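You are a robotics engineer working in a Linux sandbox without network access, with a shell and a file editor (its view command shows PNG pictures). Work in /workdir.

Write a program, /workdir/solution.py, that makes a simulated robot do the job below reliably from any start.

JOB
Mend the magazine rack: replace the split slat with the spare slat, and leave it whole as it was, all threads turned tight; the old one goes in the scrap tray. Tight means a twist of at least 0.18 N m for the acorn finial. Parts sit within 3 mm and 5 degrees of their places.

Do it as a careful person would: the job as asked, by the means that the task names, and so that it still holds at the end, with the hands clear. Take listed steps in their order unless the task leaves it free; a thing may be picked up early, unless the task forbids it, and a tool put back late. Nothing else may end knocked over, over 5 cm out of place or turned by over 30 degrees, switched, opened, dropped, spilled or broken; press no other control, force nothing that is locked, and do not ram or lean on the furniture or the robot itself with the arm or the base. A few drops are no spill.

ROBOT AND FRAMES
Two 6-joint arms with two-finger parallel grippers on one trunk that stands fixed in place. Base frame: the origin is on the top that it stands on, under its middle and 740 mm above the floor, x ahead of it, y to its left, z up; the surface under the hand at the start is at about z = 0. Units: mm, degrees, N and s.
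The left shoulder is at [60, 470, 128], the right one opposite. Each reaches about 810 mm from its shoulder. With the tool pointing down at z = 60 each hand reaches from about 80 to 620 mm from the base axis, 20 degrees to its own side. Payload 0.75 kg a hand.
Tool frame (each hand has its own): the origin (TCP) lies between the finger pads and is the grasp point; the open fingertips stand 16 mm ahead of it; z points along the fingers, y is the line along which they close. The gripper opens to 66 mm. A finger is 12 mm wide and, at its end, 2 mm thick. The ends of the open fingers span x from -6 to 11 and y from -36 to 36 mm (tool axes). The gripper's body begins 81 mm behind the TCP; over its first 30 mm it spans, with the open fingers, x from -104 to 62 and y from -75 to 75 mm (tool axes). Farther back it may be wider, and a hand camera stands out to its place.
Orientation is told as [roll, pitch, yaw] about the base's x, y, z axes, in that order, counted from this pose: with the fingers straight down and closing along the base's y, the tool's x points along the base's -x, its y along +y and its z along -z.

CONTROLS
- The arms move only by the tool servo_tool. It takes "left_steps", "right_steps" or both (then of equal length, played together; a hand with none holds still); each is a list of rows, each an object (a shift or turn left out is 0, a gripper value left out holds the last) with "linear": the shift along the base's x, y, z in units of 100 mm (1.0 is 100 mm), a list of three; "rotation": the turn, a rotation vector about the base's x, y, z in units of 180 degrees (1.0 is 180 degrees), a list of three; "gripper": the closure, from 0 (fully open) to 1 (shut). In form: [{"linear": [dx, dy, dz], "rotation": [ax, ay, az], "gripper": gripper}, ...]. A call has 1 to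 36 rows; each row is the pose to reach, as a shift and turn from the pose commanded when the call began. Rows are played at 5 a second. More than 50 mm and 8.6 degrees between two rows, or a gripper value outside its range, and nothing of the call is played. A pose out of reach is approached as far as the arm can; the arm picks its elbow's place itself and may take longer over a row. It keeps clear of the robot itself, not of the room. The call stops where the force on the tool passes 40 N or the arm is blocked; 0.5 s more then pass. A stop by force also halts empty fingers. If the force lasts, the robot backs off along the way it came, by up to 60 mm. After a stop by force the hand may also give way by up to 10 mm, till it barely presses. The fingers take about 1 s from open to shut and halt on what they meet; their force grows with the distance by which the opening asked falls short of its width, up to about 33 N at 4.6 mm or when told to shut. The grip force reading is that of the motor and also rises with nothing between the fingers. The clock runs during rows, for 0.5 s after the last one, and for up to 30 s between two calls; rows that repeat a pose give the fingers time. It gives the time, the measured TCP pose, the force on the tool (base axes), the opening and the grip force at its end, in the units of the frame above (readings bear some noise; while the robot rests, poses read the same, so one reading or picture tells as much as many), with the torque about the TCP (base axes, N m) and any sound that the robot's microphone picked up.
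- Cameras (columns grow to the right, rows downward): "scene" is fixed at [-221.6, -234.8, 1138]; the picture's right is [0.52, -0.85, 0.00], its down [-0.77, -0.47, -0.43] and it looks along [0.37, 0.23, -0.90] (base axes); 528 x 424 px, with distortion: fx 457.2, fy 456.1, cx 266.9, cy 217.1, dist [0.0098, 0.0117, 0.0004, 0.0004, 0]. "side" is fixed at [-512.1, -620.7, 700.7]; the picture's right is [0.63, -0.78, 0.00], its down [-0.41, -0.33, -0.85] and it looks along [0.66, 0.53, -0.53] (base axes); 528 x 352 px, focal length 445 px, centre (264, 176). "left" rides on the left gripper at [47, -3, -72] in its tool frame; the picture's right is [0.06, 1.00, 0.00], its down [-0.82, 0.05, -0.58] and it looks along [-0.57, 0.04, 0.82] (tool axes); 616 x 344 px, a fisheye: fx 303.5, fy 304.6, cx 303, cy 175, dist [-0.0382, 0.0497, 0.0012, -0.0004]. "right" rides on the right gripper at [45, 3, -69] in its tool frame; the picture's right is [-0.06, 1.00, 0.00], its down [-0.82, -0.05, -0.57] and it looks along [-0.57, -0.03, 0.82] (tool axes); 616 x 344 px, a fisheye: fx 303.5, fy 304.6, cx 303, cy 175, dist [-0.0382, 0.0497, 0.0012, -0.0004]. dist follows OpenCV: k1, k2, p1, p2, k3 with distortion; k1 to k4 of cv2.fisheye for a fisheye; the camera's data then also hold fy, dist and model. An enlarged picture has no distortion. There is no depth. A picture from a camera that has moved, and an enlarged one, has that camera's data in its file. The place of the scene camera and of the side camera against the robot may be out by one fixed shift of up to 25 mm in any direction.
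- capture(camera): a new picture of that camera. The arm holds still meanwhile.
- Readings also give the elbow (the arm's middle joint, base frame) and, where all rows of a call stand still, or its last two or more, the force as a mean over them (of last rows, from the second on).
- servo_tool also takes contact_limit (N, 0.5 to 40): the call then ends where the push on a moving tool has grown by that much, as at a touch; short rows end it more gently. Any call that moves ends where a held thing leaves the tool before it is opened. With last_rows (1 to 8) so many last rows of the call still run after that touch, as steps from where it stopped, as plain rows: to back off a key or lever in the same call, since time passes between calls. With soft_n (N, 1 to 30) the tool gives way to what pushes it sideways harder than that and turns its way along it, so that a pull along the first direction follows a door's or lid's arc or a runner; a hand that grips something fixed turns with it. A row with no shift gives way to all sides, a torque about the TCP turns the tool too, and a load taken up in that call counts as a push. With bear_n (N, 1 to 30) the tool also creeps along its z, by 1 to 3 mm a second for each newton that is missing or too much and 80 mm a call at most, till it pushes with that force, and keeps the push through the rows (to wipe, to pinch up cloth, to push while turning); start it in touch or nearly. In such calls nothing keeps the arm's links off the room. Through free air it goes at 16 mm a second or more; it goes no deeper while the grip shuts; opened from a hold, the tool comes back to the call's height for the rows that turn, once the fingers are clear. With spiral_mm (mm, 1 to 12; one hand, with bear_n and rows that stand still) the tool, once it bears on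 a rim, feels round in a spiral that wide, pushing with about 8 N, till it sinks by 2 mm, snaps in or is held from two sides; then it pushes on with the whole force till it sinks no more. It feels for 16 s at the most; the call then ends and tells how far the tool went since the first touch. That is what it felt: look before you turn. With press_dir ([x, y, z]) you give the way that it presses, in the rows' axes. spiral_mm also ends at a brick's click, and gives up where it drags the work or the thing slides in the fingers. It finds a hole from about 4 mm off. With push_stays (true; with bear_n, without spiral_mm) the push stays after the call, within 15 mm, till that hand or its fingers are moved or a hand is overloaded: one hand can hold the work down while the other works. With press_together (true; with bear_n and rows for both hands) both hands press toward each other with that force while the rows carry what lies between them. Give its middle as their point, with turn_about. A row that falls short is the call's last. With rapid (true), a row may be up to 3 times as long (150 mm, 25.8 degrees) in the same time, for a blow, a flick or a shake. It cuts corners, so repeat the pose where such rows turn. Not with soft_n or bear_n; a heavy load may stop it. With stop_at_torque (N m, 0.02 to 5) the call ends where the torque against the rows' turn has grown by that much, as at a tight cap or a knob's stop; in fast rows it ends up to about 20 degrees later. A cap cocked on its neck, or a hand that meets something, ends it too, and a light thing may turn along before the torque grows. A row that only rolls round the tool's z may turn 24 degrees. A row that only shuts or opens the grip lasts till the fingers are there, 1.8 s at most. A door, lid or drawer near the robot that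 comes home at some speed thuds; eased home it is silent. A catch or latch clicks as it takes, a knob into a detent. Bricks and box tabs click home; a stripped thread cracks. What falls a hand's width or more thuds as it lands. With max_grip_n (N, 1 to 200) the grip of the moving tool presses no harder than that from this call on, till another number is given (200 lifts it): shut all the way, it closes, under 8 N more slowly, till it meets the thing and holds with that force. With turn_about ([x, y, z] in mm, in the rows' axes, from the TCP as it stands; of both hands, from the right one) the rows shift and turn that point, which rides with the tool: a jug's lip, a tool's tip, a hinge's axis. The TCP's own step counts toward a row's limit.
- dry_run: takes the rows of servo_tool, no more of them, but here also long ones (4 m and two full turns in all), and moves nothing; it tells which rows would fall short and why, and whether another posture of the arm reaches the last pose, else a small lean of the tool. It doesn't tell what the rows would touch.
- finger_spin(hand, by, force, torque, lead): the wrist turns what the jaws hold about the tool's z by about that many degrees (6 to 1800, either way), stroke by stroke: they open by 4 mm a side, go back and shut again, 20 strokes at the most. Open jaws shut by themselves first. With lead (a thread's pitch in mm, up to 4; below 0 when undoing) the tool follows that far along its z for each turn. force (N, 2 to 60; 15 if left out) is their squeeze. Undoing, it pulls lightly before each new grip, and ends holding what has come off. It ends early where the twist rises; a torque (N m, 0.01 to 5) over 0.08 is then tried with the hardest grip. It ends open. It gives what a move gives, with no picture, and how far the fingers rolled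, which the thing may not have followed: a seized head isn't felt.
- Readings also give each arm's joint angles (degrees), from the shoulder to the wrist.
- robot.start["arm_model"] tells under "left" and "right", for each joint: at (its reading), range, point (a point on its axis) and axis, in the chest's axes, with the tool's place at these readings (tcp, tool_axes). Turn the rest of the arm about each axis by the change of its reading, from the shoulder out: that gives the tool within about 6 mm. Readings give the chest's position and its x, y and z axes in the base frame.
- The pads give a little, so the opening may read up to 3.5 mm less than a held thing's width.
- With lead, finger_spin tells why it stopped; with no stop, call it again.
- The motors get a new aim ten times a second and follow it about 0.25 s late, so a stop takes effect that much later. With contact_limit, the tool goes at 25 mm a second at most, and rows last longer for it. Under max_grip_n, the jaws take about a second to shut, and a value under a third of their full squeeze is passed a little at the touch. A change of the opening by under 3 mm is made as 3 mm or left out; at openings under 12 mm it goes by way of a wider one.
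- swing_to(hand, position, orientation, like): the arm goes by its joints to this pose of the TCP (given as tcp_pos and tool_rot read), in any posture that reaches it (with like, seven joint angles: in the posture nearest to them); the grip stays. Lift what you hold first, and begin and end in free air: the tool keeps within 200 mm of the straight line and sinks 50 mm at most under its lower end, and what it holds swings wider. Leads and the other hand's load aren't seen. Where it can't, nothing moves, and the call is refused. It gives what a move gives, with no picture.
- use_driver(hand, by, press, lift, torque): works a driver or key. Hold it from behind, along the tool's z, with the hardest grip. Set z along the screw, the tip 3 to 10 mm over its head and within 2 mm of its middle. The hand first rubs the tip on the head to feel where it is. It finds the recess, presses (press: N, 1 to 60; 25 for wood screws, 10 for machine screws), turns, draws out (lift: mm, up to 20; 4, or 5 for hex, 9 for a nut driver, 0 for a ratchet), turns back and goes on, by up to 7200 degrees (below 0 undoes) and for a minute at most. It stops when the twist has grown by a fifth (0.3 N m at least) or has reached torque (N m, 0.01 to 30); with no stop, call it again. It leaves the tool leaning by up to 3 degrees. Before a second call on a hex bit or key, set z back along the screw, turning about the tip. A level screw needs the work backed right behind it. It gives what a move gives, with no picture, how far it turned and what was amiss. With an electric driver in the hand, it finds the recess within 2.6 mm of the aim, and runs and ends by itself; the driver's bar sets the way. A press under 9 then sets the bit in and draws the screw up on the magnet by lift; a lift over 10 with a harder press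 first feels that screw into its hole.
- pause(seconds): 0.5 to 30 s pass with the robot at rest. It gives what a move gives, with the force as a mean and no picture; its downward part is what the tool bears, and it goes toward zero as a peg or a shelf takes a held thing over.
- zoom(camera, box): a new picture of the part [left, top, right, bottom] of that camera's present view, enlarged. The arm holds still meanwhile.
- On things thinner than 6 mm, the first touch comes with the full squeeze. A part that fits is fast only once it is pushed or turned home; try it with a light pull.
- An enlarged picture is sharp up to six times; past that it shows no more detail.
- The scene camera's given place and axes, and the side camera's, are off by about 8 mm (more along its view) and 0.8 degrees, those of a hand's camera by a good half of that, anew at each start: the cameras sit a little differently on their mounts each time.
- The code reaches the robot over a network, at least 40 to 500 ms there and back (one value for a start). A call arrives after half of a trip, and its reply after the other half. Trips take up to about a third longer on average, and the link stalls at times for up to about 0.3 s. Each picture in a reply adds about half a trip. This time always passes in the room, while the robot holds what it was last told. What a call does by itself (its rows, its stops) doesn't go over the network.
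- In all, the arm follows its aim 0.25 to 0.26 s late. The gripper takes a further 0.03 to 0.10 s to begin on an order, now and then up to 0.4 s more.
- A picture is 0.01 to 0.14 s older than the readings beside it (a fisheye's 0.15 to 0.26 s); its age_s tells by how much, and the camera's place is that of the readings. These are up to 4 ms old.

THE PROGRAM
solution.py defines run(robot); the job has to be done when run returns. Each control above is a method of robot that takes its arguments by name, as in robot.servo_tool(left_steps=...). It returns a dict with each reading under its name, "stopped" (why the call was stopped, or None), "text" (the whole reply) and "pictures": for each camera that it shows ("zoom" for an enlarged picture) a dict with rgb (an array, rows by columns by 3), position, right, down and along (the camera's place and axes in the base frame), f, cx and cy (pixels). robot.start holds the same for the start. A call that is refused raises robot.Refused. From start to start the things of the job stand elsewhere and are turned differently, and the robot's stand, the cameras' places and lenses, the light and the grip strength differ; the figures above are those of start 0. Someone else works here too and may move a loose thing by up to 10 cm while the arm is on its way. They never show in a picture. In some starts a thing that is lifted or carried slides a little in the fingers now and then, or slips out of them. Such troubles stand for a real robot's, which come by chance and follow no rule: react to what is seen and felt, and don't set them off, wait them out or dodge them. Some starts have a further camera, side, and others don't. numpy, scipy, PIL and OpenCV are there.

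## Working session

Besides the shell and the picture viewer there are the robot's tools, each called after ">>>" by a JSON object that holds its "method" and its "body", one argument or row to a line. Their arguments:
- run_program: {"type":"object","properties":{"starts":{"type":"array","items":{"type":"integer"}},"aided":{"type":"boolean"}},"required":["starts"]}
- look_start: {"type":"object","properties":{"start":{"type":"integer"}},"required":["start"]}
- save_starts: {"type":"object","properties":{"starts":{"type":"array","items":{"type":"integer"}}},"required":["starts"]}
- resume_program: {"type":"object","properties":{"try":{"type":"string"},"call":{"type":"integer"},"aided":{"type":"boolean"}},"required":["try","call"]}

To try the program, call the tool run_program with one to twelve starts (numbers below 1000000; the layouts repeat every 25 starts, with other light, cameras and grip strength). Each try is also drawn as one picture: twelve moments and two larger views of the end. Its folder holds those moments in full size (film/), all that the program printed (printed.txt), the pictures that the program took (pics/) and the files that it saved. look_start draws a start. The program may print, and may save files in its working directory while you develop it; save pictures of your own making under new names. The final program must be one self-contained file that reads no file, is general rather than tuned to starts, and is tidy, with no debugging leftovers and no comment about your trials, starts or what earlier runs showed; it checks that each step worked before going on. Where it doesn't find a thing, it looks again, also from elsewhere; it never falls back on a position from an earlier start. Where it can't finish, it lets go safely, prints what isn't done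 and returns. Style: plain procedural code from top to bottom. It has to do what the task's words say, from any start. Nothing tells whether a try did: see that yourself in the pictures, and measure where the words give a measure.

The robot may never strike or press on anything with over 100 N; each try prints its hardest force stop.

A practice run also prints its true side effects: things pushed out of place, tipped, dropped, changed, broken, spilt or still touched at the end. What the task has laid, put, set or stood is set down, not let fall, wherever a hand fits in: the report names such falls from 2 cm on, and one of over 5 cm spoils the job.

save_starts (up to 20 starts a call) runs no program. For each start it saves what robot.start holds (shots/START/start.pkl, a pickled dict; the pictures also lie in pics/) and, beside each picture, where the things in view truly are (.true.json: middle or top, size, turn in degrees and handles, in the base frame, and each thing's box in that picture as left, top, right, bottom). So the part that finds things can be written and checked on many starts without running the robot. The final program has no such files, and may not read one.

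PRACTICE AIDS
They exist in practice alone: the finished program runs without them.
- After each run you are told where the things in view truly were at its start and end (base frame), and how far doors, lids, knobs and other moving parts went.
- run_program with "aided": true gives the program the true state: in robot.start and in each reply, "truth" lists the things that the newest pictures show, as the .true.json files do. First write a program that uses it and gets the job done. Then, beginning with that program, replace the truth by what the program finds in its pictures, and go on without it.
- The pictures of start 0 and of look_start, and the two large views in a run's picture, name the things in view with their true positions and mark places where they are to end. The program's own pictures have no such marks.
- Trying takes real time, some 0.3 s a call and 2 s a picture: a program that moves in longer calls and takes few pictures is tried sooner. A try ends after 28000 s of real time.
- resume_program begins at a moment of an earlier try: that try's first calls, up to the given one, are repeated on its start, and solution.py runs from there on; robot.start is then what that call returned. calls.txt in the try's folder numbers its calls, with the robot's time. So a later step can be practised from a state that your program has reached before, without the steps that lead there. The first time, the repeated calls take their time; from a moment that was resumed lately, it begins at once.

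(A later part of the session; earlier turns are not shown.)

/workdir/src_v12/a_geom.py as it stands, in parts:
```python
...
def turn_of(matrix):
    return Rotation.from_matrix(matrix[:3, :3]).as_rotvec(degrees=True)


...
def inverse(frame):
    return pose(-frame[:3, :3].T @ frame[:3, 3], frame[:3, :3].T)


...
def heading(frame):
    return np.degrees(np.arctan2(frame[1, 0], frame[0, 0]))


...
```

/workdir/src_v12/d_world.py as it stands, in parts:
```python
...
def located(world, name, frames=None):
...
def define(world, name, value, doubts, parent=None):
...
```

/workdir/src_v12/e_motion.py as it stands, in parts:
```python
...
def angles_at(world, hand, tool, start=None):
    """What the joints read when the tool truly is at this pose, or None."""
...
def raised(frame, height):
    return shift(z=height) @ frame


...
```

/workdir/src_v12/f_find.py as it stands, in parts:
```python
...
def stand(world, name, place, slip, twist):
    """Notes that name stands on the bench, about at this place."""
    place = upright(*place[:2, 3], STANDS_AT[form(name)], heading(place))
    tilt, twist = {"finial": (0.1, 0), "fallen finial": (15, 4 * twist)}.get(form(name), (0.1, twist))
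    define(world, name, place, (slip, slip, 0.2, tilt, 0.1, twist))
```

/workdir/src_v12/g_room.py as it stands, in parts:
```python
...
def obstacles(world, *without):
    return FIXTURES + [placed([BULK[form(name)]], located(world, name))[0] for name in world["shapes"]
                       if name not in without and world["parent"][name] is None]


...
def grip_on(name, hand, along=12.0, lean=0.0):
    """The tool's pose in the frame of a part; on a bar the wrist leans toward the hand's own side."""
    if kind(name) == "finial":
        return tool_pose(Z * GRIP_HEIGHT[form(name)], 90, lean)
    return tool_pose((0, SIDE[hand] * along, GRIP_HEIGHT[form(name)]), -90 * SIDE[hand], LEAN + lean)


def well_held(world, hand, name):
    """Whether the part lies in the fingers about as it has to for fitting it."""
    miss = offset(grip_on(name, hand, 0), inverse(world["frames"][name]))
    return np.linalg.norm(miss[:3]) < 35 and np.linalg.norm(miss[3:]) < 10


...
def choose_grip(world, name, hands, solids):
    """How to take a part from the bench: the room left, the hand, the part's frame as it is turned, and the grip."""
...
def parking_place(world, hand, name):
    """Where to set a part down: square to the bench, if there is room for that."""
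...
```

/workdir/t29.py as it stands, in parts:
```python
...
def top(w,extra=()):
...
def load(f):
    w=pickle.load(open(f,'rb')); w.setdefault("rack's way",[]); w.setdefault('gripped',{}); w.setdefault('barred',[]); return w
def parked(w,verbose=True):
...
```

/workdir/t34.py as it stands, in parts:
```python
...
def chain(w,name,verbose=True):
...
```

>>> {"method": "run_program", "body": {
  "starts": [66,62,60,51,76,68,69,71,56,25,54,53],
  "aided": true
}}

```text
start 66: the program ran to its end; ended at 2082 s after 1090 calls; force stops 0; side effects: wr frame was pushed out of place; picture: runs/044_start66/film.png
truly, at the start (base frame, mm): ash slat middle [78.0, -50.0, 56.0], turned -90.0 degrees; ash slat middle [78.0, -50.0, 81.0], turned -90.0 degrees; spare slat middle [52.0, -336.0, 12.0], turned 11.0 degrees; ash slat middle [78.0, -50.0, 131.0], turned -90.0 degrees; ash slat middle [78.0, -50.0, 156.0], turned -90.0 degrees; ash slat middle [78.0, -50.0, 181.0], turned -90.0 degrees; top rail middle [78.0, -50.0, 204.0], turned -90.0 degrees; acorn finial middle [78.0, 86.0, 231.0], turned -90.0 degrees; acorn finial middle [78.0, -186.0, 231.0], turned -90.0 degrees; split slat middle [78.0, -50.0, 106.0], turned -90.0 degrees; scrap top [130.0, 260.0, 4.0], turned -90.0 degrees; leaflet middle [348.0, -441.0, 133.0], turned -92.0 degrees; magazine rack middle [141.0, -50.0, 125.0], turned -90.0 degrees; carpenter pencil middle [539.0, 457.0, 4.0], turned -84.0 degrees; scrap tray middle [130.0, 260.0, 18.0], turned -90.0 degrees
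truly, at the end (base frame, mm): ash slat middle [204.0, -26.0, 56.0], turned -89.0 degrees; ash slat middle [204.0, -26.0, 81.0], turned -89.0 degrees; spare slat middle [111.0, -131.0, 12.0], turned -75.0 degrees; ash slat middle [279.0, 357.0, 12.0], turned -180.0 degrees; ash slat middle [318.0, 416.0, 12.0], turned 0.0 degrees; ash slat middle [359.0, 487.0, 12.0], turned 0.0 degrees; top rail middle [488.0, 268.0, 8.0], turned -90.0 degrees; acorn finial middle [397.0, 257.0, 19.0], turned 148.0 degrees; acorn finial middle [191.0, -259.0, 19.0], turned -80.0 degrees; split slat middle [126.0, 261.0, 16.0], turned -180.0 degrees; scrap top [130.0, 260.0, 4.0], turned -90.0 degrees; leaflet middle [348.0, -441.0, 133.0], turned -92.0 degrees; scrap tray middle [130.0, 260.0, 18.0], turned -90.0 degrees; magazine rack middle [267.0, -24.0, 125.0], turned -89.0 degrees; carpenter pencil middle [539.0, 457.0, 4.0], turned -84.0 degrees
Trying to fit the spare slat: the spare slat cannot be gripped so as to fit it
Trying to fit the spare slat: the spare slat cannot be gripped so as to fit it
Trying to fit the spare slat: the spare slat cannot be gripped so as to fit it
Trying to fit the spare slat: the spare slat cannot be gripped so as to fit it
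Trying to fit the spare slat: the spare slat cannot be gripped so as to fit it
Trying to fit the spare slat: the spare slat cannot be gripped so as to fit it
Trying to fit the spare slat: the spare slat cannot be gripped so as to fit it
Trying to fit the spare slat: the spare slat cannot be gripped so as to fit it
Not done: fit the spare slat; fit the number 4 slat; fit the number 5 slat; fit the number 6 slat; fit the top rail; fit the left finial; fit the right finial; slide the rack back

start 62: the program ran to its end; ended at 1309 s after 804 calls; force stops 0; side effects: none; picture: runs/044_start62/film.png
truly, at the start (base frame, mm): ash slat middle [78.0, -100.0, 56.0], turned -90.0 degrees; ash slat middle [78.0, -100.0, 81.0], turned -90.0 degrees; spare slat middle [78.0, -330.0, 12.0], turned -10.0 degrees; ash slat middle [78.0, -100.0, 131.0], turned -90.0 degrees; ash slat middle [78.0, -100.0, 156.0], turned -90.0 degrees; ash slat middle [78.0, -100.0, 181.0], turned -90.0 degrees; top rail middle [78.0, -100.0, 204.0], turned -90.0 degrees; acorn finial middle [78.0, 36.0, 231.0], turned -90.0 degrees; acorn finial middle [78.0, -236.0, 231.0], turned -90.0 degrees; split slat middle [78.0, -100.0, 106.0], turned -90.0 degrees; scrap top [130.0, 210.0, 4.0], turned -90.0 degrees; leaflet middle [414.0, -437.0, 133.0], turned -96.0 degrees; carpenter pencil middle [539.0, 407.0, 4.0], turned -84.0 degrees
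truly, at the end (base frame, mm): ash slat middle [78.0, -102.0, 56.0], turned -90.0 degrees; ash slat middle [78.0, -102.0, 81.0], turned -90.0 degrees; spare slat middle [78.0, -102.0, 106.0], turned 90.0 degrees; ash slat middle [78.0, -102.0, 131.0], turned -90.0 degrees; ash slat middle [78.0, -102.0, 156.0], turned -90.0 degrees; ash slat middle [78.0, -102.0, 181.0], turned -90.0 degrees; top rail middle [78.0, -103.0, 204.0], turned -90.0 degrees; acorn finial middle [77.0, 34.0, 231.0], turned 153.0 degrees; acorn finial middle [79.0, -238.0, 231.0], turned 39.0 degrees; split slat middle [128.0, 221.0, 16.0], turned 179.0 degrees; scrap top [130.0, 210.0, 4.0], turned -90.0 degrees; leaflet middle [414.0, -437.0, 133.0], turned -96.0 degrees; magazine rack middle [141.0, -102.0, 125.0], turned -90.0 degrees; scrap tray middle [130.0, 210.0, 18.0], turned -90.0 degrees; carpenter pencil middle [539.0, 407.0, 4.0], turned -84.0 degrees
The rack is mended.

start 60: the program ran to its end; ended at 1445 s after 780 calls; force stops 0; side effects: none; picture: runs/044_start60/film.png
truly, at the start (base frame, mm): ash slat middle [128.0, -100.0, 56.0], turned -90.0 degrees; ash slat middle [128.0, -100.0, 81.0], turned -90.0 degrees; spare slat middle [116.0, -340.0, 12.0], turned -4.0 degrees; ash slat middle [128.0, -100.0, 131.0], turned -90.0 degrees; ash slat middle [128.0, -100.0, 156.0], turned -90.0 degrees; ash slat middle [128.0, -100.0, 181.0], turned -90.0 degrees; top rail middle [128.0, -100.0, 204.0], turned -90.0 degrees; acorn finial middle [128.0, 36.0, 231.0], turned -90.0 degrees; acorn finial middle [128.0, -236.0, 231.0], turned -90.0 degrees; split slat middle [128.0, -100.0, 106.0], turned -90.0 degrees; scrap top [180.0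, 210.0, 4.0], turned -90.0 degrees; leaflet middle [416.0, -369.0, 133.0], turned -96.0 degrees; magazine rack middle [191.0, -100.0, 125.0], turned -90.0 degrees
truly, at the end (base frame, mm): ash slat middle [126.0, -101.0, 56.0], turned -90.0 degrees; ash slat middle [126.0, -101.0, 81.0], turned -90.0 degrees; spare slat middle [126.0, -100.0, 106.0], turned 90.0 degrees; ash slat middle [126.0, -100.0, 131.0], turned -90.0 degrees; ash slat middle [126.0, -101.0, 156.0], turned -90.0 degrees; ash slat middle [126.0, -101.0, 181.0], turned -90.0 degrees; top rail middle [126.0, -101.0, 204.0], turned -90.0 degrees; acorn finial middle [126.0, 35.0, 231.0], turned 151.0 degrees; acorn finial middle [126.0, -237.0, 231.0], turned -141.0 degrees; split slat middle [181.0, 220.0, 16.0], turned -180.0 degrees; scrap top [180.0, 210.0, 4.0], turned -90.0 degrees; leaflet middle [416.0, -369.0, 133.0], turned -96.0 degrees; magazine rack middle [189.0, -101.0, 125.0], turned -90.0 degrees; scrap tray middle [180.0, 210.0, 18.0], turned -90.0 degrees
The rack is mended.

start 51: the program ran to its end; ended at 1271 s after 780 calls; force stops 0; side effects: none; picture: runs/044_start51/film.png
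truly, at the start (base frame, mm): ash slat middle [78.0, -50.0, 56.0], turned -90.0 degrees; ash slat middle [78.0, -50.0, 81.0], turned -90.0 degrees; spare slat middle [122.0, -318.0, 12.0], turned -22.0 degrees; ash slat middle [78.0, -50.0, 131.0], turned -90.0 degrees; ash slat middle [78.0, -50.0, 156.0], turned -90.0 degrees; ash slat middle [78.0, -50.0, 181.0], turned -90.0 degrees; top rail middle [78.0, -50.0, 204.0], turned -90.0 degrees; acorn finial middle [78.0, 86.0, 231.0], turned -90.0 degrees; acorn finial middle [78.0, -186.0, 231.0], turned -90.0 degrees; split slat middle [78.0, -50.0, 106.0], turned -90.0 degrees; scrap top [130.0, 260.0, 4.0], turned -90.0 degrees; leaflet middle [445.0, -363.0, 133.0], turned -84.0 degrees; magazine rack middle [141.0, -50.0, 125.0], turned -90.0 degrees; carpenter pencil middle [539.0, 457.0, 4.0], turned -84.0 degrees; scrap tray middle [130.0, 260.0, 18.0], turned -90.0 degrees
truly, at the end (base frame, mm): ash slat middle [78.0, -50.0, 56.0], turned -90.0 degrees; ash slat middle [78.0, -50.0, 81.0], turned -90.0 degrees; spare slat middle [78.0, -49.0, 106.0], turned 90.0 degrees; ash slat middle [78.0, -50.0, 131.0], turned -90.0 degrees; ash slat middle [78.0, -50.0, 156.0], turned -90.0 degrees; ash slat middle [78.0, -50.0, 181.0], turned -90.0 degrees; top rail middle [78.0, -50.0, 204.0], turned -90.0 degrees; acorn finial middle [79.0, 86.0, 231.0], turned 158.0 degrees; acorn finial middle [77.0, -186.0, 231.0], turned 121.0 degrees; split slat middle [128.0, 260.0, 16.0], turned 180.0 degrees; scrap top [130.0, 260.0, 4.0], turned -90.0 degrees; leaflet middle [445.0, -363.0, 133.0], turned -84.0 degrees; scrap tray middle [130.0, 260.0, 18.0], turned -90.0 degrees; magazine rack middle [141.0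, -50.0, 125.0], turned -90.0 degrees; carpenter pencil middle [539.0, 457.0, 4.0], turned -84.0 degrees
The rack is mended.

start 76: the program ran to its end; ended at 1404 s after 854 calls; force stops 0; side effects: none; picture: runs/044_start76/film.png
truly, at the start (base frame, mm): ash slat middle [78.0, -50.0, 56.0], turned -90.0 degrees; ash slat middle [78.0, -50.0, 81.0], turned -90.0 degrees; spare slat middle [122.0, -318.0, 12.0], turned -22.0 degrees; ash slat middle [78.0, -50.0, 131.0], turned -90.0 degrees; ash slat middle [78.0, -50.0, 156.0], turned -90.0 degrees; ash slat middle [78.0, -50.0, 181.0], turned -90.0 degrees; top rail middle [78.0, -50.0, 204.0], turned -90.0 degrees; acorn finial middle [78.0, 86.0, 231.0], turned -90.0 degrees; acorn finial middle [78.0, -186.0, 231.0], turned -90.0 degrees; split slat middle [78.0, -50.0, 106.0], turned -90.0 degrees; scrap top [130.0, 260.0, 4.0], turned -90.0 degrees; leaflet middle [445.0, -363.0, 133.0], turned -84.0 degrees; carpenter pencil middle [539.0, 457.0, 4.0], turned -84.0 degrees; magazine rack middle [141.0, -50.0, 125.0], turned -90.0 degrees; scrap tray middle [130.0, 260.0, 18.0], turned -90.0 degrees
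truly, at the end (base frame, mm): ash slat middle [78.0, -52.0, 56.0], turned -90.0 degrees; ash slat middle [78.0, -52.0, 81.0], turned -90.0 degrees; spare slat middle [79.0, -51.0, 106.0], turned 90.0 degrees; ash slat middle [79.0, -52.0, 131.0], turned -90.0 degrees; ash slat middle [79.0, -52.0, 156.0], turned -90.0 degrees; ash slat middle [79.0, -52.0, 181.0], turned -90.0 degrees; top rail middle [79.0, -52.0, 204.0], turned -90.0 degrees; acorn finial middle [78.0, 84.0, 231.0], turned -37.0 degrees; acorn finial middle [79.0, -188.0, 231.0], turned 38.0 degrees; split slat middle [127.0, 261.0, 16.0], turned 179.0 degrees; scrap top [130.0, 260.0, 4.0], turned -90.0 degrees; leaflet middle [445.0, -363.0, 133.0], turned -84.0 degrees; scrap tray middle [130.0, 260.0, 18.0], turned -90.0 degrees; magazine rack middle [141.0, -52.0, 125.0], turned -90.0 degrees; carpenter pencil middle [539.0, 457.0, 4.0], turned -84.0 degrees
Trying to look the job over: the left camera does not make out the rack
The rack is mended.

start 68: the program ran to its end; ended at 1488 s after 842 calls; force stops 0; side effects: none; picture: runs/044_start68/film.png
truly, at the start (base frame, mm): ash slat middle [78.0, -50.0, 56.0], turned -90.0 degrees; ash slat middle [78.0, -50.0, 81.0], turned -90.0 degrees; spare slat middle [69.0, -279.0, 12.0], turned -16.0 degrees; ash slat middle [78.0, -50.0, 131.0], turned -90.0 degrees; ash slat middle [78.0, -50.0, 156.0], turned -90.0 degrees; ash slat middle [78.0, -50.0, 181.0], turned -90.0 degrees; top rail middle [78.0, -50.0, 204.0], turned -90.0 degrees; acorn finial middle [78.0, 86.0, 231.0], turned -90.0 degrees; acorn finial middle [78.0, -186.0, 231.0], turned -90.0 degrees; split slat middle [78.0, -50.0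, 106.0], turned -90.0 degrees; scrap top [130.0, 260.0, 4.0], turned -90.0 degrees; leaflet middle [475.0, -406.0, 133.0], turned -89.0 degrees; carpenter pencil middle [539.0, 457.0, 4.0], turned -84.0 degrees; magazine rack middle [141.0, -50.0, 125.0], turned -90.0 degrees; scrap tray middle [130.0, 260.0, 18.0], turned -90.0 degrees
truly, at the end (base frame, mm): ash slat middle [77.0, -51.0, 56.0], turned -90.0 degrees; ash slat middle [77.0, -51.0, 81.0], turned -90.0 degrees; spare slat middle [77.0, -51.0, 106.0], turned -90.0 degrees; ash slat middle [77.0, -52.0, 131.0], turned -90.0 degrees; ash slat middle [77.0, -52.0, 156.0], turned -90.0 degrees; ash slat middle [77.0, -51.0, 181.0], turned -90.0 degrees; top rail middle [77.0, -52.0, 204.0], turned -90.0 degrees; acorn finial middle [77.0, 85.0, 231.0], turned 160.0 degrees; acorn finial middle [77.0, -187.0, 231.0], turned 25.0 degrees; split slat middle [130.0, 258.0, 16.0], turned 180.0 degrees; scrap top [130.0, 260.0, 4.0], turned -90.0 degrees; leaflet middle [475.0, -406.0, 133.0], turned -89.0 degrees; scrap tray middle [130.0, 260.0, 18.0], turned -90.0 degrees; magazine rack middle [140.0, -51.0, 125.0], turned -90.0 degrees; carpenter pencil middle [539.0, 457.0, 4.0], turned -84.0 degrees
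Trying to take off the number 4 slat: the number 4 slat slipped out of the fingers
The rack is mended.

start 69: the program ran to its end; ended at 1309 s after 747 calls; force stops 0; side effects: none; picture: runs/044_start69/film.png
truly, at the start (base frame, mm): ash slat middle [128.0, -50.0, 56.0], turned -90.0 degrees; ash slat middle [128.0, -50.0, 81.0], turned -90.0 degrees; spare slat middle [125.0, -290.0, 12.0], turned -21.0 degrees; ash slat middle [128.0, -50.0, 131.0], turned -90.0 degrees; ash slat middle [128.0, -50.0, 156.0], turned -90.0 degrees; ash slat middle [128.0, -50.0, 181.0], turned -90.0 degrees; top rail middle [128.0, -50.0, 204.0], turned -90.0 degrees; acorn finial middle [128.0, 86.0, 231.0], turned -90.0 degrees; acorn finial middle [128.0, -186.0, 231.0], turned -90.0 degrees; split slat middle [128.0, -50.0, 106.0], turned -90.0 degrees; scrap top [180.0, 260.0, 4.0], turned -90.0 degrees; magazine rack middle [191.0, -50.0, 125.0], turned -90.0 degrees; leaflet middle [507.0, -424.0, 133.0], turned -92.0 degrees; scrap tray middle [180.0, 260.0, 18.0], turned -90.0 degrees
truly, at the end (base frame, mm): ash slat middle [128.0, -50.0, 56.0], turned -90.0 degrees; ash slat middle [128.0, -50.0, 81.0], turned -90.0 degrees; spare slat middle [128.0, -50.0, 106.0], turned -90.0 degrees; ash slat middle [128.0, -51.0, 131.0], turned -90.0 degrees; ash slat middle [128.0, -51.0, 156.0], turned -90.0 degrees; ash slat middle [128.0, -51.0, 181.0], turned -90.0 degrees; top rail middle [129.0, -51.0, 204.0], turned -90.0 degrees; acorn finial middle [128.0, 86.0, 231.0], turned 144.0 degrees; acorn finial middle [128.0, -186.0, 231.0], turned 111.0 degrees; split slat middle [180.0, 259.0, 16.0], turned 180.0 degrees; scrap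 top [180.0, 260.0, 4.0], turned -90.0 degrees; leaflet middle [507.0, -424.0, 133.0], turned -92.0 degrees; scrap tray middle [180.0, 260.0, 18.0], turned -90.0 degrees; magazine rack middle [191.0, -50.0, 125.0], turned -90.0 degrees
The rack is mended.

start 71: the program ran to its end; ended at 1338 s after 847 calls; force stops 0; side effects: none; picture: runs/044_start71/film.png
truly, at the start (base frame, mm): ash slat middle [78.0, -50.0, 56.0], turned -90.0 degrees; ash slat middle [78.0, -50.0, 81.0], turned -90.0 degrees; spare slat middle [106.0, -330.0, 12.0], turned -11.0 degrees; ash slat middle [78.0, -50.0, 131.0], turned -90.0 degrees; ash slat middle [78.0, -50.0, 156.0], turned -90.0 degrees; ash slat middle [78.0, -50.0, 181.0], turned -90.0 degrees; top rail middle [78.0, -50.0, 204.0], turned -90.0 degrees; acorn finial middle [78.0, 86.0, 231.0], turned -90.0 degrees; acorn finial middle [78.0, -186.0, 231.0], turned -90.0 degrees; split slat middle [78.0, -50.0, 106.0], turned -90.0 degrees; scrap top [130.0, 260.0, 4.0], turned -90.0 degrees; leaflet middle [384.0, -330.0, 133.0], turned -79.0 degrees; magazine rack middle [141.0, -50.0, 125.0], turned -90.0 degrees; carpenter pencil middle [539.0, 457.0, 4.0], turned -84.0 degrees; scrap tray middle [130.0, 260.0, 18.0], turned -90.0 degrees
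truly, at the end (base frame, mm): ash slat middle [78.0, -50.0, 56.0], turned -90.0 degrees; ash slat middle [78.0, -50.0, 81.0], turned -90.0 degrees; spare slat middle [78.0, -49.0, 106.0], turned -90.0 degrees; ash slat middle [78.0, -50.0, 131.0], turned -90.0 degrees; ash slat middle [78.0, -50.0, 156.0], turned -90.0 degrees; ash slat middle [78.0, -50.0, 181.0], turned -90.0 degrees; top rail middle [78.0, -50.0, 204.0], turned -90.0 degrees; acorn finial middle [79.0, 86.0, 231.0], turned 161.0 degrees; acorn finial middle [78.0, -186.0, 231.0], turned 37.0 degrees; split slat middle [126.0, 260.0, 16.0], turned 180.0 degrees; scrap top [130.0, 260.0, 4.0], turned -90.0 degrees; leaflet middle [384.0, -330.0, 133.0], turned -79.0 degrees; scrap tray middle [130.0, 260.0, 18.0], turned -90.0 degrees; magazine rack middle [141.0, -50.0, 125.0], turned -90.0 degrees
The rack is mended.

start 56: the program ran to its end; ended at 1270 s after 812 calls; force stops 0; side effects: none; picture: runs/044_start56/film.png
truly, at the start (base frame, mm): ash slat middle [78.0, -50.0, 56.0], turned -90.0 degrees; ash slat middle [78.0, -50.0, 81.0], turned -90.0 degrees; spare slat middle [82.0, -309.0, 12.0], turned -167.0 degrees; ash slat middle [78.0, -50.0, 131.0], turned -90.0 degrees; ash slat middle [78.0, -50.0, 156.0], turned -90.0 degrees; ash slat middle [78.0, -50.0, 181.0], turned -90.0 degrees; top rail middle [78.0, -50.0, 204.0], turned -90.0 degrees; acorn finial middle [78.0, 86.0, 231.0], turned -90.0 degrees; acorn finial middle [78.0, -186.0, 231.0], turned -90.0 degrees; split slat middle [78.0, -50.0, 106.0], turned -90.0 degrees; scrap top [130.0, 260.0, 4.0], turned -90.0 degrees; leaflet middle [459.0, -442.0, 133.0], turned -84.0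 degrees; carpenter pencil middle [539.0, 457.0, 4.0], turned -84.0 degrees; magazine rack middle [141.0, -50.0, 125.0], turned -90.0 degrees; scrap tray middle [130.0, 260.0, 18.0], turned -90.0 degrees
truly, at the end (base frame, mm): ash slat middle [77.0, -52.0, 56.0], turned -90.0 degrees; ash slat middle [77.0, -52.0, 81.0], turned -90.0 degrees; spare slat middle [77.0, -52.0, 106.0], turned 90.0 degrees; ash slat middle [77.0, -53.0, 131.0], turned -90.0 degrees; ash slat middle [77.0, -53.0, 156.0], turned -90.0 degrees; ash slat middle [77.0, -53.0, 181.0], turned -90.0 degrees; top rail middle [77.0, -53.0, 204.0], turned -90.0 degrees; acorn finial middle [76.0, 84.0, 231.0], turned 142.0 degrees; acorn finial middle [78.0, -188.0, 231.0], turned 29.0 degrees; split slat middle [129.0, 259.0, 16.0], turned 179.0 degrees; scrap top [130.0, 260.0, 4.0], turned -90.0 degrees; leaflet middle [459.0, -442.0, 133.0], turned -84.0 degrees; scrap tray middle [130.0, 260.0, 18.0], turned -90.0 degrees; magazine rack middle [140.0, -52.0, 125.0], turned -90.0 degrees
The rack is mended.

start 25: the program ran to its end; ended at 1323 s after 805 calls; force stops 0; side effects: none; picture: runs/044_start25/film.png
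truly, at the start (base frame, mm): ash slat middle [78.0, -50.0, 56.0], turned -90.0 degrees; ash slat middle [78.0, -50.0, 81.0], turned -90.0 degrees; spare slat middle [106.0, -298.0, 12.0], turned -3.0 degrees; ash slat middle [78.0, -50.0, 131.0], turned -90.0 degrees; ash slat middle [78.0, -50.0, 156.0], turned -90.0 degrees; ash slat middle [78.0, -50.0, 181.0], turned -90.0 degrees; top rail middle [78.0, -50.0, 204.0], turned -90.0 degrees; acorn finial middle [78.0, 86.0, 231.0], turned -90.0 degrees; acorn finial middle [78.0, -186.0, 231.0], turned -90.0 degrees; split slat middle [78.0, -50.0, 106.0], turned -90.0 degrees; scrap top [130.0, 260.0, 4.0], turned -90.0 degrees; leaflet middle [432.0, -390.0, 133.0], turned -105.0 degrees; magazine rack middle [141.0, -50.0, 125.0], turned -90.0 degrees; carpenter pencil middle [539.0, 457.0, 4.0], turned -84.0 degrees; scrap tray middle [130.0, 260.0, 18.0], turned -90.0 degrees
truly, at the end (base frame, mm): ash slat middle [77.0, -52.0, 56.0], turned -90.0 degrees; ash slat middle [77.0, -52.0, 81.0], turned -90.0 degrees; spare slat middle [77.0, -51.0, 106.0], turned 90.0 degrees; ash slat middle [77.0, -52.0, 131.0], turned -90.0 degrees; ash slat middle [77.0, -52.0, 156.0], turned -90.0 degrees; ash slat middle [77.0, -52.0, 181.0], turned -90.0 degrees; top rail middle [78.0, -52.0, 204.0], turned -90.0 degrees; acorn finial middle [77.0, 84.0, 231.0], turned 150.0 degrees; acorn finial middle [77.0, -188.0, 231.0], turned -42.0 degrees; split slat middle [126.0, 261.0, 16.0], turned -180.0 degrees; scrap top [130.0, 260.0, 4.0], turned -90.0 degrees; leaflet middle [432.0, -390.0, 133.0], turned -105.0 degrees; scrap tray middle [130.0, 260.0, 18.0], turned -90.0 degrees; magazine rack middle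 [140.0, -52.0, 125.0], turned -90.0 degrees; carpenter pencil middle [539.0, 457.0, 4.0], turned -84.0 degrees
The rack is mended.

start 54: the program ran to its end; ended at 1219 s after 778 calls; force stops 0; side effects: none; picture: runs/044_start54/film.png
truly, at the start (base frame, mm): ash slat middle [78.0, -100.0, 56.0], turned -90.0 degrees; ash slat middle [78.0, -100.0, 81.0], turned -90.0 degrees; spare slat middle [75.0, -330.0, 12.0], turned -169.0 degrees; ash slat middle [78.0, -100.0, 131.0], turned -90.0 degrees; ash slat middle [78.0, -100.0, 156.0], turned -90.0 degrees; ash slat middle [78.0, -100.0, 181.0], turned -90.0 degrees; top rail middle [78.0, -100.0, 204.0], turned -90.0 degrees; acorn finial middle [78.0, 36.0, 231.0], turned -90.0 degrees; acorn finial middle [78.0, -236.0, 231.0], turned -90.0 degrees; split slat middle [78.0, -100.0, 106.0], turned -90.0 degrees; scrap top [130.0, 210.0, 4.0], turned -90.0 degrees; leaflet middle [475.0, -359.0, 133.0], turned -93.0 degrees; magazine rack middle [141.0, -100.0, 125.0], turned -90.0 degrees; carpenter pencil middle [539.0, 407.0, 4.0], turned -84.0 degrees
truly, at the end (base frame, mm): ash slat middle [79.0, -101.0, 56.0], turned -91.0 degrees; ash slat middle [79.0, -101.0, 81.0], turned -91.0 degrees; spare slat middle [79.0, -100.0, 106.0], turned 89.0 degrees; ash slat middle [79.0, -101.0, 131.0], turned -91.0 degrees; ash slat middle [79.0, -101.0, 156.0], turned -91.0 degrees; ash slat middle [79.0, -101.0, 181.0], turned -91.0 degrees; top rail middle [79.0, -101.0, 204.0], turned -91.0 degrees; acorn finial middle [80.0, 35.0, 231.0], turned 161.0 degrees; acorn finial middle [78.0, -237.0, 231.0], turned -45.0 degrees; split slat middle [126.0, 217.0, 16.0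], turned -180.0 degrees; scrap top [130.0, 210.0, 4.0], turned -90.0 degrees; leaflet middle [475.0, -359.0, 133.0], turned -93.0 degrees; scrap tray middle [130.0, 210.0, 18.0], turned -90.0 degrees; magazine rack middle [142.0, -101.0, 125.0], turned -91.0 degrees; carpenter pencil middle [539.0, 407.0, 4.0], turned -84.0 degrees
The rack is mended.

start 53: the program ran to its end; ended at 1459 s after 809 calls; force stops 0; side effects: none; picture: runs/044_start53/film.png
truly, at the start (base frame, mm): ash slat middle [78.0, -50.0, 56.0], turned -90.0 degrees; ash slat middle [78.0, -50.0, 81.0], turned -90.0 degrees; spare slat middle [122.0, -317.0, 12.0], turned -175.0 degrees; ash slat middle [78.0, -50.0, 131.0], turned -90.0 degrees; ash slat middle [78.0, -50.0, 156.0], turned -90.0 degrees; ash slat middle [78.0, -50.0, 181.0], turned -90.0 degrees; top rail middle [78.0, -50.0, 204.0], turned -90.0 degrees; acorn finial middle [78.0, 86.0, 231.0], turned -90.0 degrees; acorn finial middle [78.0, -186.0, 231.0], turned -90.0 degrees; split slat middle [78.0, -50.0, 106.0], turned -90.0 degrees; scrap top [130.0, 260.0, 4.0], turned -90.0 degrees; leaflet middle [458.0, -313.0, 133.0], turned -94.0 degrees; magazine rack middle [141.0, -50.0, 125.0], turned -90.0 degrees; carpenter pencil middle [539.0, 457.0, 4.0], turned -84.0 degrees; scrap tray middle [130.0, 260.0, 18.0], turned -90.0 degrees
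truly, at the end (base frame, mm): ash slat middle [76.0, -51.0, 56.0], turned -90.0 degrees; ash slat middle [76.0, -51.0, 81.0], turned -90.0 degrees; spare slat middle [76.0, -50.0, 106.0], turned 90.0 degrees; ash slat middle [76.0, -51.0, 131.0], turned -90.0 degrees; ash slat middle [76.0, -51.0, 156.0], turned -90.0 degrees; ash slat middle [76.0, -51.0, 181.0], turned -90.0 degrees; top rail middle [76.0, -51.0, 204.0], turned -90.0 degrees; acorn finial middle [76.0, 86.0, 231.0], turned 151.0 degrees; acorn finial middle [76.0, -186.0, 231.0], turned -61.0 degrees; split slat middle [130.0, 258.0, 16.0], turned 179.0 degrees; scrap top [130.0, 260.0, 4.0], turned -90.0 degrees; leaflet middle [458.0, -313.0, 133.0], turned -94.0 degrees; scrap tray middle [130.0, 260.0, 18.0], turned -90.0 degrees; magazine rack middle [139.0, -50.0, 125.0], turned -90.0 degrees; carpenter pencil middle [539.0, 457.0, 4.0], turned -84.0 degrees
The rack is mended.
```

```bash
cd /workdir; grep -n "GRIP\|SHORT\|STEP\|PLAN\|SLID" runs/044_start66/log.txt | cut -c1-220 | head -50; grep -c SHORT runs/044_*/log.txt
```

```text
1:=== STEP 1 look the job over call 0 clock 0.0
77:=== STEP 2 slide the rack into reach call 43 clock 70.6
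78:PLAN 32.192 right [(array([140.11, -32.51]), np.float64(-0.005154906288208122)), (array([202., -16.]), np.float64(0.0))]
110:SLID [ 1.33 -1.97 -0.   -0.02  0.01  0.63]
113:=== STEP 3 take off the right finial call 68 clock 100.7
162:=== STEP 4 take off the left finial call 146 clock 244.9
210:=== STEP 5 take off the top rail call 223 clock 396.9
233:=== STEP 6 take off the number 6 slat call 244 clock 436.4
251:=== STEP 7 take off the number 5 slat call 260 clock 469.9
270:=== STEP 8 take off the number 4 slat call 277 clock 504.9
293:=== STEP 9 lay the split slat in the scrap tray call 298 clock 545.4
319:=== STEP 10 fit the spare slat call 321 clock 591.0
320:GRIP spare slat 6.6429901123046875 right [  53.61 -335.11   12.4 ] -79.380469018031 [ 0. 70.  8.] [-45.   0.   0.]
342:GRIP spare slat 9.20172119140625 right [ 111.14 -132.54   12.38] -165.16917195055544 [ 0. 70.  8.] [-45.   0.   0.]
364:GRIP spare slat 9.27423095703125 right [ 110.75 -132.98   12.38] -165.12053404475145 [ 0. 70.  8.] [-45.   0.   0.]
386:GRIP spare slat 9.3116455078125 right [ 110.87 -132.13   12.39] -165.0963797062587 [ 0. 70.  8.] [-45.   0.   0.]
408:GRIP spare slat 9.37591552734375 right [ 111.43 -132.99   12.38] -165.079986296364 [ 0. 70.  8.] [-45.   0.   0.]
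442:GRIP spare slat 9.368072509765625 right [ 112.11 -132.04   12.39] -165.51110175193244 [ 0. 70.  8.] [-45.   0.   0.]
464:GRIP spare slat 9.3994140625 right [ 110.31 -132.98   12.39] -164.9849736998139 [ 0. 70.  8.] [-45.   0.   0.]
486:GRIP spare slat 9.39508056640625 right [ 110.61 -132.55   12.39] -165.02922952744177 [ 0. 70.  8.] [-45.   0.   0.]
508:GRIP spare slat 9.40283203125 right [ 111.95 -131.99   12.39] -165.45168272654797 [ 0. 70.  8.] [-45.   0.   0.]
530:GRIP spare slat 9.425048828125 right [ 112.26 -132.05   12.39] -165.28980604339233 [ 0. 70.  8.] [-45.   0.   0.]
564:GRIP spare slat 9.412078857421875 right [ 112.07 -131.72   12.39] -165.3284184561316 [ 0. 70.  8.] [-45.   0.   0.]
587:GRIP spare slat 9.43792724609375 right [ 111.9  -133.11   12.39] -165.49119730580077 [ 0. 70.  8.] [-45.   0.   0.]
609:GRIP spare slat 9.43951416015625 right [ 111.43 -133.04   12.4 ] -165.17048613457837 [ 0. 70.  8.] [-45.   0.   0.]
631:GRIP spare slat 9.4246826171875 right [ 111.42 -131.79   12.39] -165.14167067736898 [ 0. 70.  8.] [-45.   0.   0.]
653:GRIP spare slat 9.444091796875 right [ 111.3  -132.55   12.4 ] -165.30741283301654 [ 0. 70.  8.] [-45.   0.   0.]
687:GRIP spare slat 9.43572998046875 right [ 111.46 -131.97   12.4 ] -165.2282119156721 [ 0. 70.  8.] [-45.   0.   0.]
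709:GRIP spare slat 9.448272705078125 right [ 110.53 -131.89   12.4 ] -165.34142723038923 [ 0. 70.  8.] [-45.   0.   0.]
731:GRIP spare slat 9.4432373046875 right [ 110.71 -132.56   12.39] -164.918436805753 [ 0. 70.  8.] [-45.   0.   0.]
753:GRIP spare slat 9.4453125 right [ 110.8  -132.19   12.39] -165.27686544375067 [ 0. 70.  8.] [-45.   0.   0.]
775:GRIP spare slat 9.443572998046875 right [ 111.38 -132.27   12.4 ] -165.25676736179415 [ 0. 70.  8.] [-45.   0.   0.]
809:GRIP spare slat 9.43841552734375 right [ 111.15 -132.05   12.39] -165.1126579335052 [ 0. 70.  8.] [-45.   0.   0.]
831:GRIP spare slat 9.454620361328125 right [ 111.46 -132.76   12.39] -165.2375546213157 [ 0. 70.  8.] [-45.   0.   0.]
853:GRIP spare slat 9.4644775390625 right [ 110.62 -133.64   12.4 ] -164.98653300744525 [ 0. 70.  8.] [-45.   0.   0.]
875:GRIP spare slat 9.463623046875 right [ 112.03 -133.15   12.4 ] -165.49267651798817 [ 0. 70.  8.] [-45.   0.   0.]
897:GRIP spare slat 9.450286865234375 right [ 112.44 -132.32   12.4 ] -165.59214867391412 [ 0. 70.  8.] [-45.   0.   0.]
931:GRIP spare slat 9.45989990234375 right [ 111.19 -133.07   12.4 ] -165.16785977411416 [ 0. 70.  8.] [-45.   0.   0.]
953:GRIP spare slat 9.482330322265625 right [ 111.21 -134.4    12.4 ] -165.09188879821633 [ 0. 70.  8.] [-45.   0.   0.]
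975:GRIP spare slat 9.446258544921875 right [ 111.16 -132.32   12.4 ] -165.21427897651466 [ 0. 70.  8.] [-45.   0.   0.]
997:GRIP spare slat 9.445281982421875 right [ 112.4  -132.26   12.4 ] -165.59726890620814 [ 0. 70.  8.] [-45.   0.   0.]
1019:GRIP spare slat 9.44903564453125 right [ 112.45 -132.44   12.4 ] -165.48578654428624 [ 0. 70.  8.] [-45.   0.   0.]
1053:GRIP spare slat 9.44415283203125 right [ 111.91 -132.57   12.4 ] -165.38685867190463 [ 0. 70.  8.] [-45.   0.   0.]
1075:GRIP spare slat 9.424774169921875 right [ 111.76 -131.87   12.4 ] -165.34525307036645 [ 0. 70.  8.] [-45.   0.   0.]
1098:GRIP spare slat 9.439422607421875 right [ 112.27 -132.82   12.4 ] -165.4016649097713 [ 0. 70.  8.] [-45.   0.   0.]
1120:GRIP spare slat 9.439208984375 right [ 112.07 -132.82   12.4 ] -165.4581414120652 [ 0. 70.  8.] [-45.   0.   0.]
1143:GRIP spare slat 9.431182861328125 right [ 112.01 -132.48   12.4 ] -165.46376657502486 [ 0. 70.  8.] [-45.   0.   0.]
1177:GRIP spare slat 9.442779541015625 right [ 112.51 -132.55   12.4 ] -165.72789854147908 [ 0. 70.  8.] [-45.   0.   0.]
1199:GRIP spare slat 9.426300048828125 right [ 112.01 -131.97   12.4 ] -165.32289218375337 [ 0. 70.  8.] [-45.   0.   0.]
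1221:GRIP spare slat 9.415069580078125 right [ 112.   -131.68   12.4 ] -165.31068231113025 [ 0. 70.  8.] [-45.   0.   0.]
runs/044_start25/log.txt:0
runs/044_start51/log.txt:0
runs/044_start53/log.txt:0
runs/044_start54/log.txt:0
runs/044_start56/log.txt:0
runs/044_start60/log.txt:0
runs/044_start62/log.txt:0
runs/044_start66/log.txt:0
runs/044_start68/log.txt:0
runs/044_start69/log.txt:0
runs/044_start71/log.txt:0
runs/044_start76/log.txt:0
```

View /workdir/runs/044_start66/film.png

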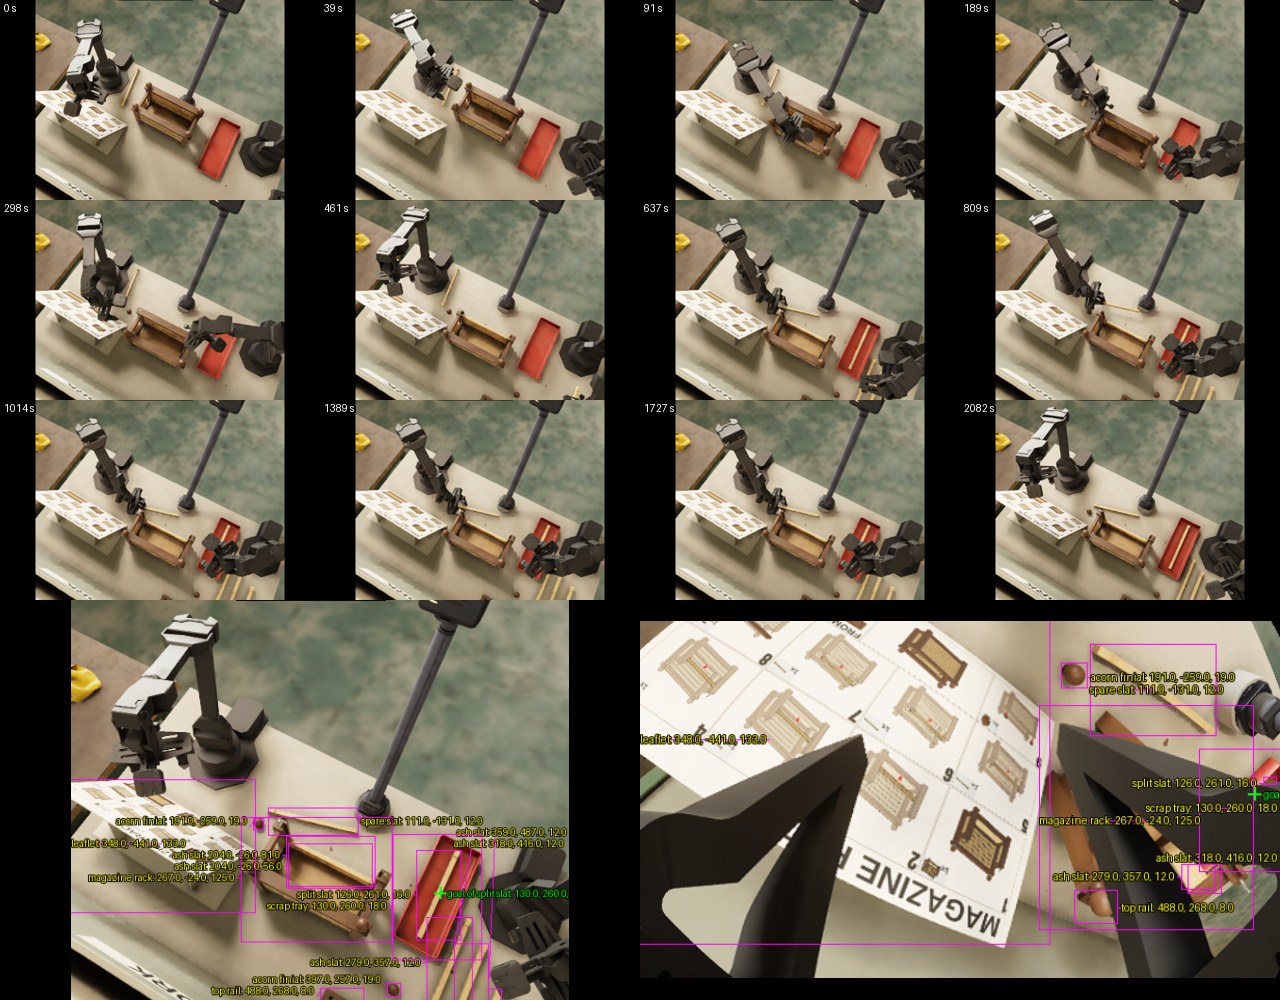

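```bash
cd /workdir && cat t35.py; cat > t39.py <<'EOF'
# offline: lay the spare ready first (state after slide), then park the rest, then retake
from t34 import *
def ready(w):
    out=[]
    for k in range(3):
        room_left,hand,frame,grip=choose_grip(w,'spare slat',HANDS,obstacles(w,'spare slat'))
        old=located(w,'spare slat')
        a=angles_at(w,hand,frame@raised(grip,40))
        if a is not None: w['angles'][hand]=a
        define(w,'spare slat',inverse(grip),np.ones(6),hand)
        out.append('%s %.0f a%.0f l%.0f'%(hand[0],room_left,grip[1,3],np.linalg.norm(turn_of(grip@inverse(grip_on('spare slat',hand))))))
        if well_held(w,hand,'spare slat'): stand(w,'spare slat',old,1,1); break
        p=parking_place(w,hand,'spare slat'); stand(w,'spare slat',p,1,1); out.append('-> (%d,%d,%d)'%(*p[:2,3],heading(p)))
    return ' '.join(out)
if __name__=='__main__':
    seen=set(); ims=[]
    for f in sorted(glob.glob('/workdir/runs/044_*/step02.pkl')+glob.glob('/workdir/runs/03[57]_*/step02.pkl')+glob.glob('/workdir/runs/029_*/step02.pkl'),reverse=True):
        s=int(f.split('start')[1].split('/')[0])
        if s%25 in seen: continue
        seen.add(s%25)
        w=load(f); r=ready(w)
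        if '->' not in r: continue
        print(s,s%25,r,end=' | '); parked(w,False); ims.append(top(w))
        print('finial',located(w,'right finial')[:2,3].round(),round(choose_grip(w,'right finial',['right'],obstacles(w,'right finial'))[0]),chain(w,'spare slat'))
    ims+= [ims[0]*0]*(-len(ims)%4)
    cv2.imwrite('/workdir/v/m.png',cv2.resize(np.vstack([np.hstack(ims[i:i+4]) for i in range(0,len(ims),4)]),None,fx=.6,fy=.6,interpolation=cv2.INTER_AREA))
EOF
python3 t39.py
```

```text
# offline: mover stress test
from t34 import *
import copy
rng=np.random.default_rng(int(sys.argv[1]))
fs=sorted(glob.glob('/workdir/runs/03[57]_*/step09.pkl'))
for it in range(int(sys.argv[2])):
    f=fs[rng.integers(len(fs))]; w=load(f)
    name=rng.choice(['spare slat','spare slat','number 4 slat','top rail'])
    p0=located(w,name)
    for _ in range(100):
        a=rng.uniform(0,360); p=pose(turn(Z*a)@X*rng.uniform(40,100))@p0@spin(Z*rng.uniform(-20,20))
        pts=edge_points([BULK[form(name)]],10)
        if room(obstacles(w,name),p[None],pts)[0]>5 and carry(p,pts)[:,0].min()>-80 and carry(p,pts)[:,1].max()<570: break
    else: continue
    stand(w,name,p,1,1)
    r=chain(w,name)
    if 'TIGHT' in r or 'OK' not in r: print(f.split('/')[3],name,p[:2,3].round(),round(heading(p)),r,flush=True)
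print('done')
76 1 r 19 a95 l45 -> (270,-360,180) r 25 a-12 l0 | finial [ 220. -260.] 24 r 22 a-12 l0 OK 0.1s
71 21 r 20 a-95 l0 -> (230,-360,180) r 27 a-12 l0 | finial [ 180. -270.] 24 r 22 a-12 l0 OK 0.1s
69 19 r 22 a-45 l20 -> (360,-360,0) r 21 a-12 l0 | finial [ 310. -280.] 20 r 21 a-12 l0 OK 0.1s
68 18 r 13 a-95 l20 -> (320,-360,0) r 16 a-12 l0 | finial [ 270. -270.] 21 r 16 a-12 l0 OK 0.1s
66 16 r 6 a70 l45 -> (110,-210,-135) r 18 a45 l45 -> (140,-225,-149) r 19 a-22 l0 | finial [ 220. -270.] 14 r 14 a-12 l0 OK 0.1s
62 12 r 2 a-95 l20 -> (170,-315,45) r 10 a-22 l0 | finial [ 250. -280.] 19 r 10 a-22 l0 OK 0.1s
60 10 r 14 a-95 l0 -> (260,-360,0) r 19 a22 l0 | finial [ 210. -280.] 19 r 19 a22 l0 OK 0.1s
56 6 r 20 a-70 l0 -> (300,-360,0) r 24 a-12 l0 | finial [ 250. -280.] 22 r 24 a-12 l0 OK 0.1s
54 4 r 17 a-95 l0 -> (330,-360,0) r 18 a0 l0 | finial [ 280. -280.] 22 r 18 a0 l0 OK 0.1s
53 3 r 21 a-70 l0 -> (290,-360,0) r 21 a-12 l0 | finial [ 240. -280.] 21 r 21 a-12 l0 OK 0.1s
25 0 r 21 a-45 l20 -> (260,-340,0) r 20 a0 l0 | finial [ 210. -270.] 20 r 20 a0 l0 OK 0.1s
70 20 r 24 a-70 l0 -> (340,-360,0) r 18 a-12 l0 | finial [ 290. -280.] 21 r 18 a-12 l0 OK 0.1s
63 13 r 25 a-70 l0 -> (360,-360,0) r 30 a-12 l0 | finial [ 410. -230.] 22 r 30 a-12 l0 OK 0.1s
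61 11 r 20 a-95 l0 -> (280,-360,0) r 17 a-22 l0 | finial [ 440. -220.] 18 r 17 a-22 l0 OK 0.1s
23 23 r 28 a-70 l0 -> (320,-360,0) r 16 a-12 l0 | finial [ 270. -280.] 23 r 16 a-12 l0 OK 0.1s
```

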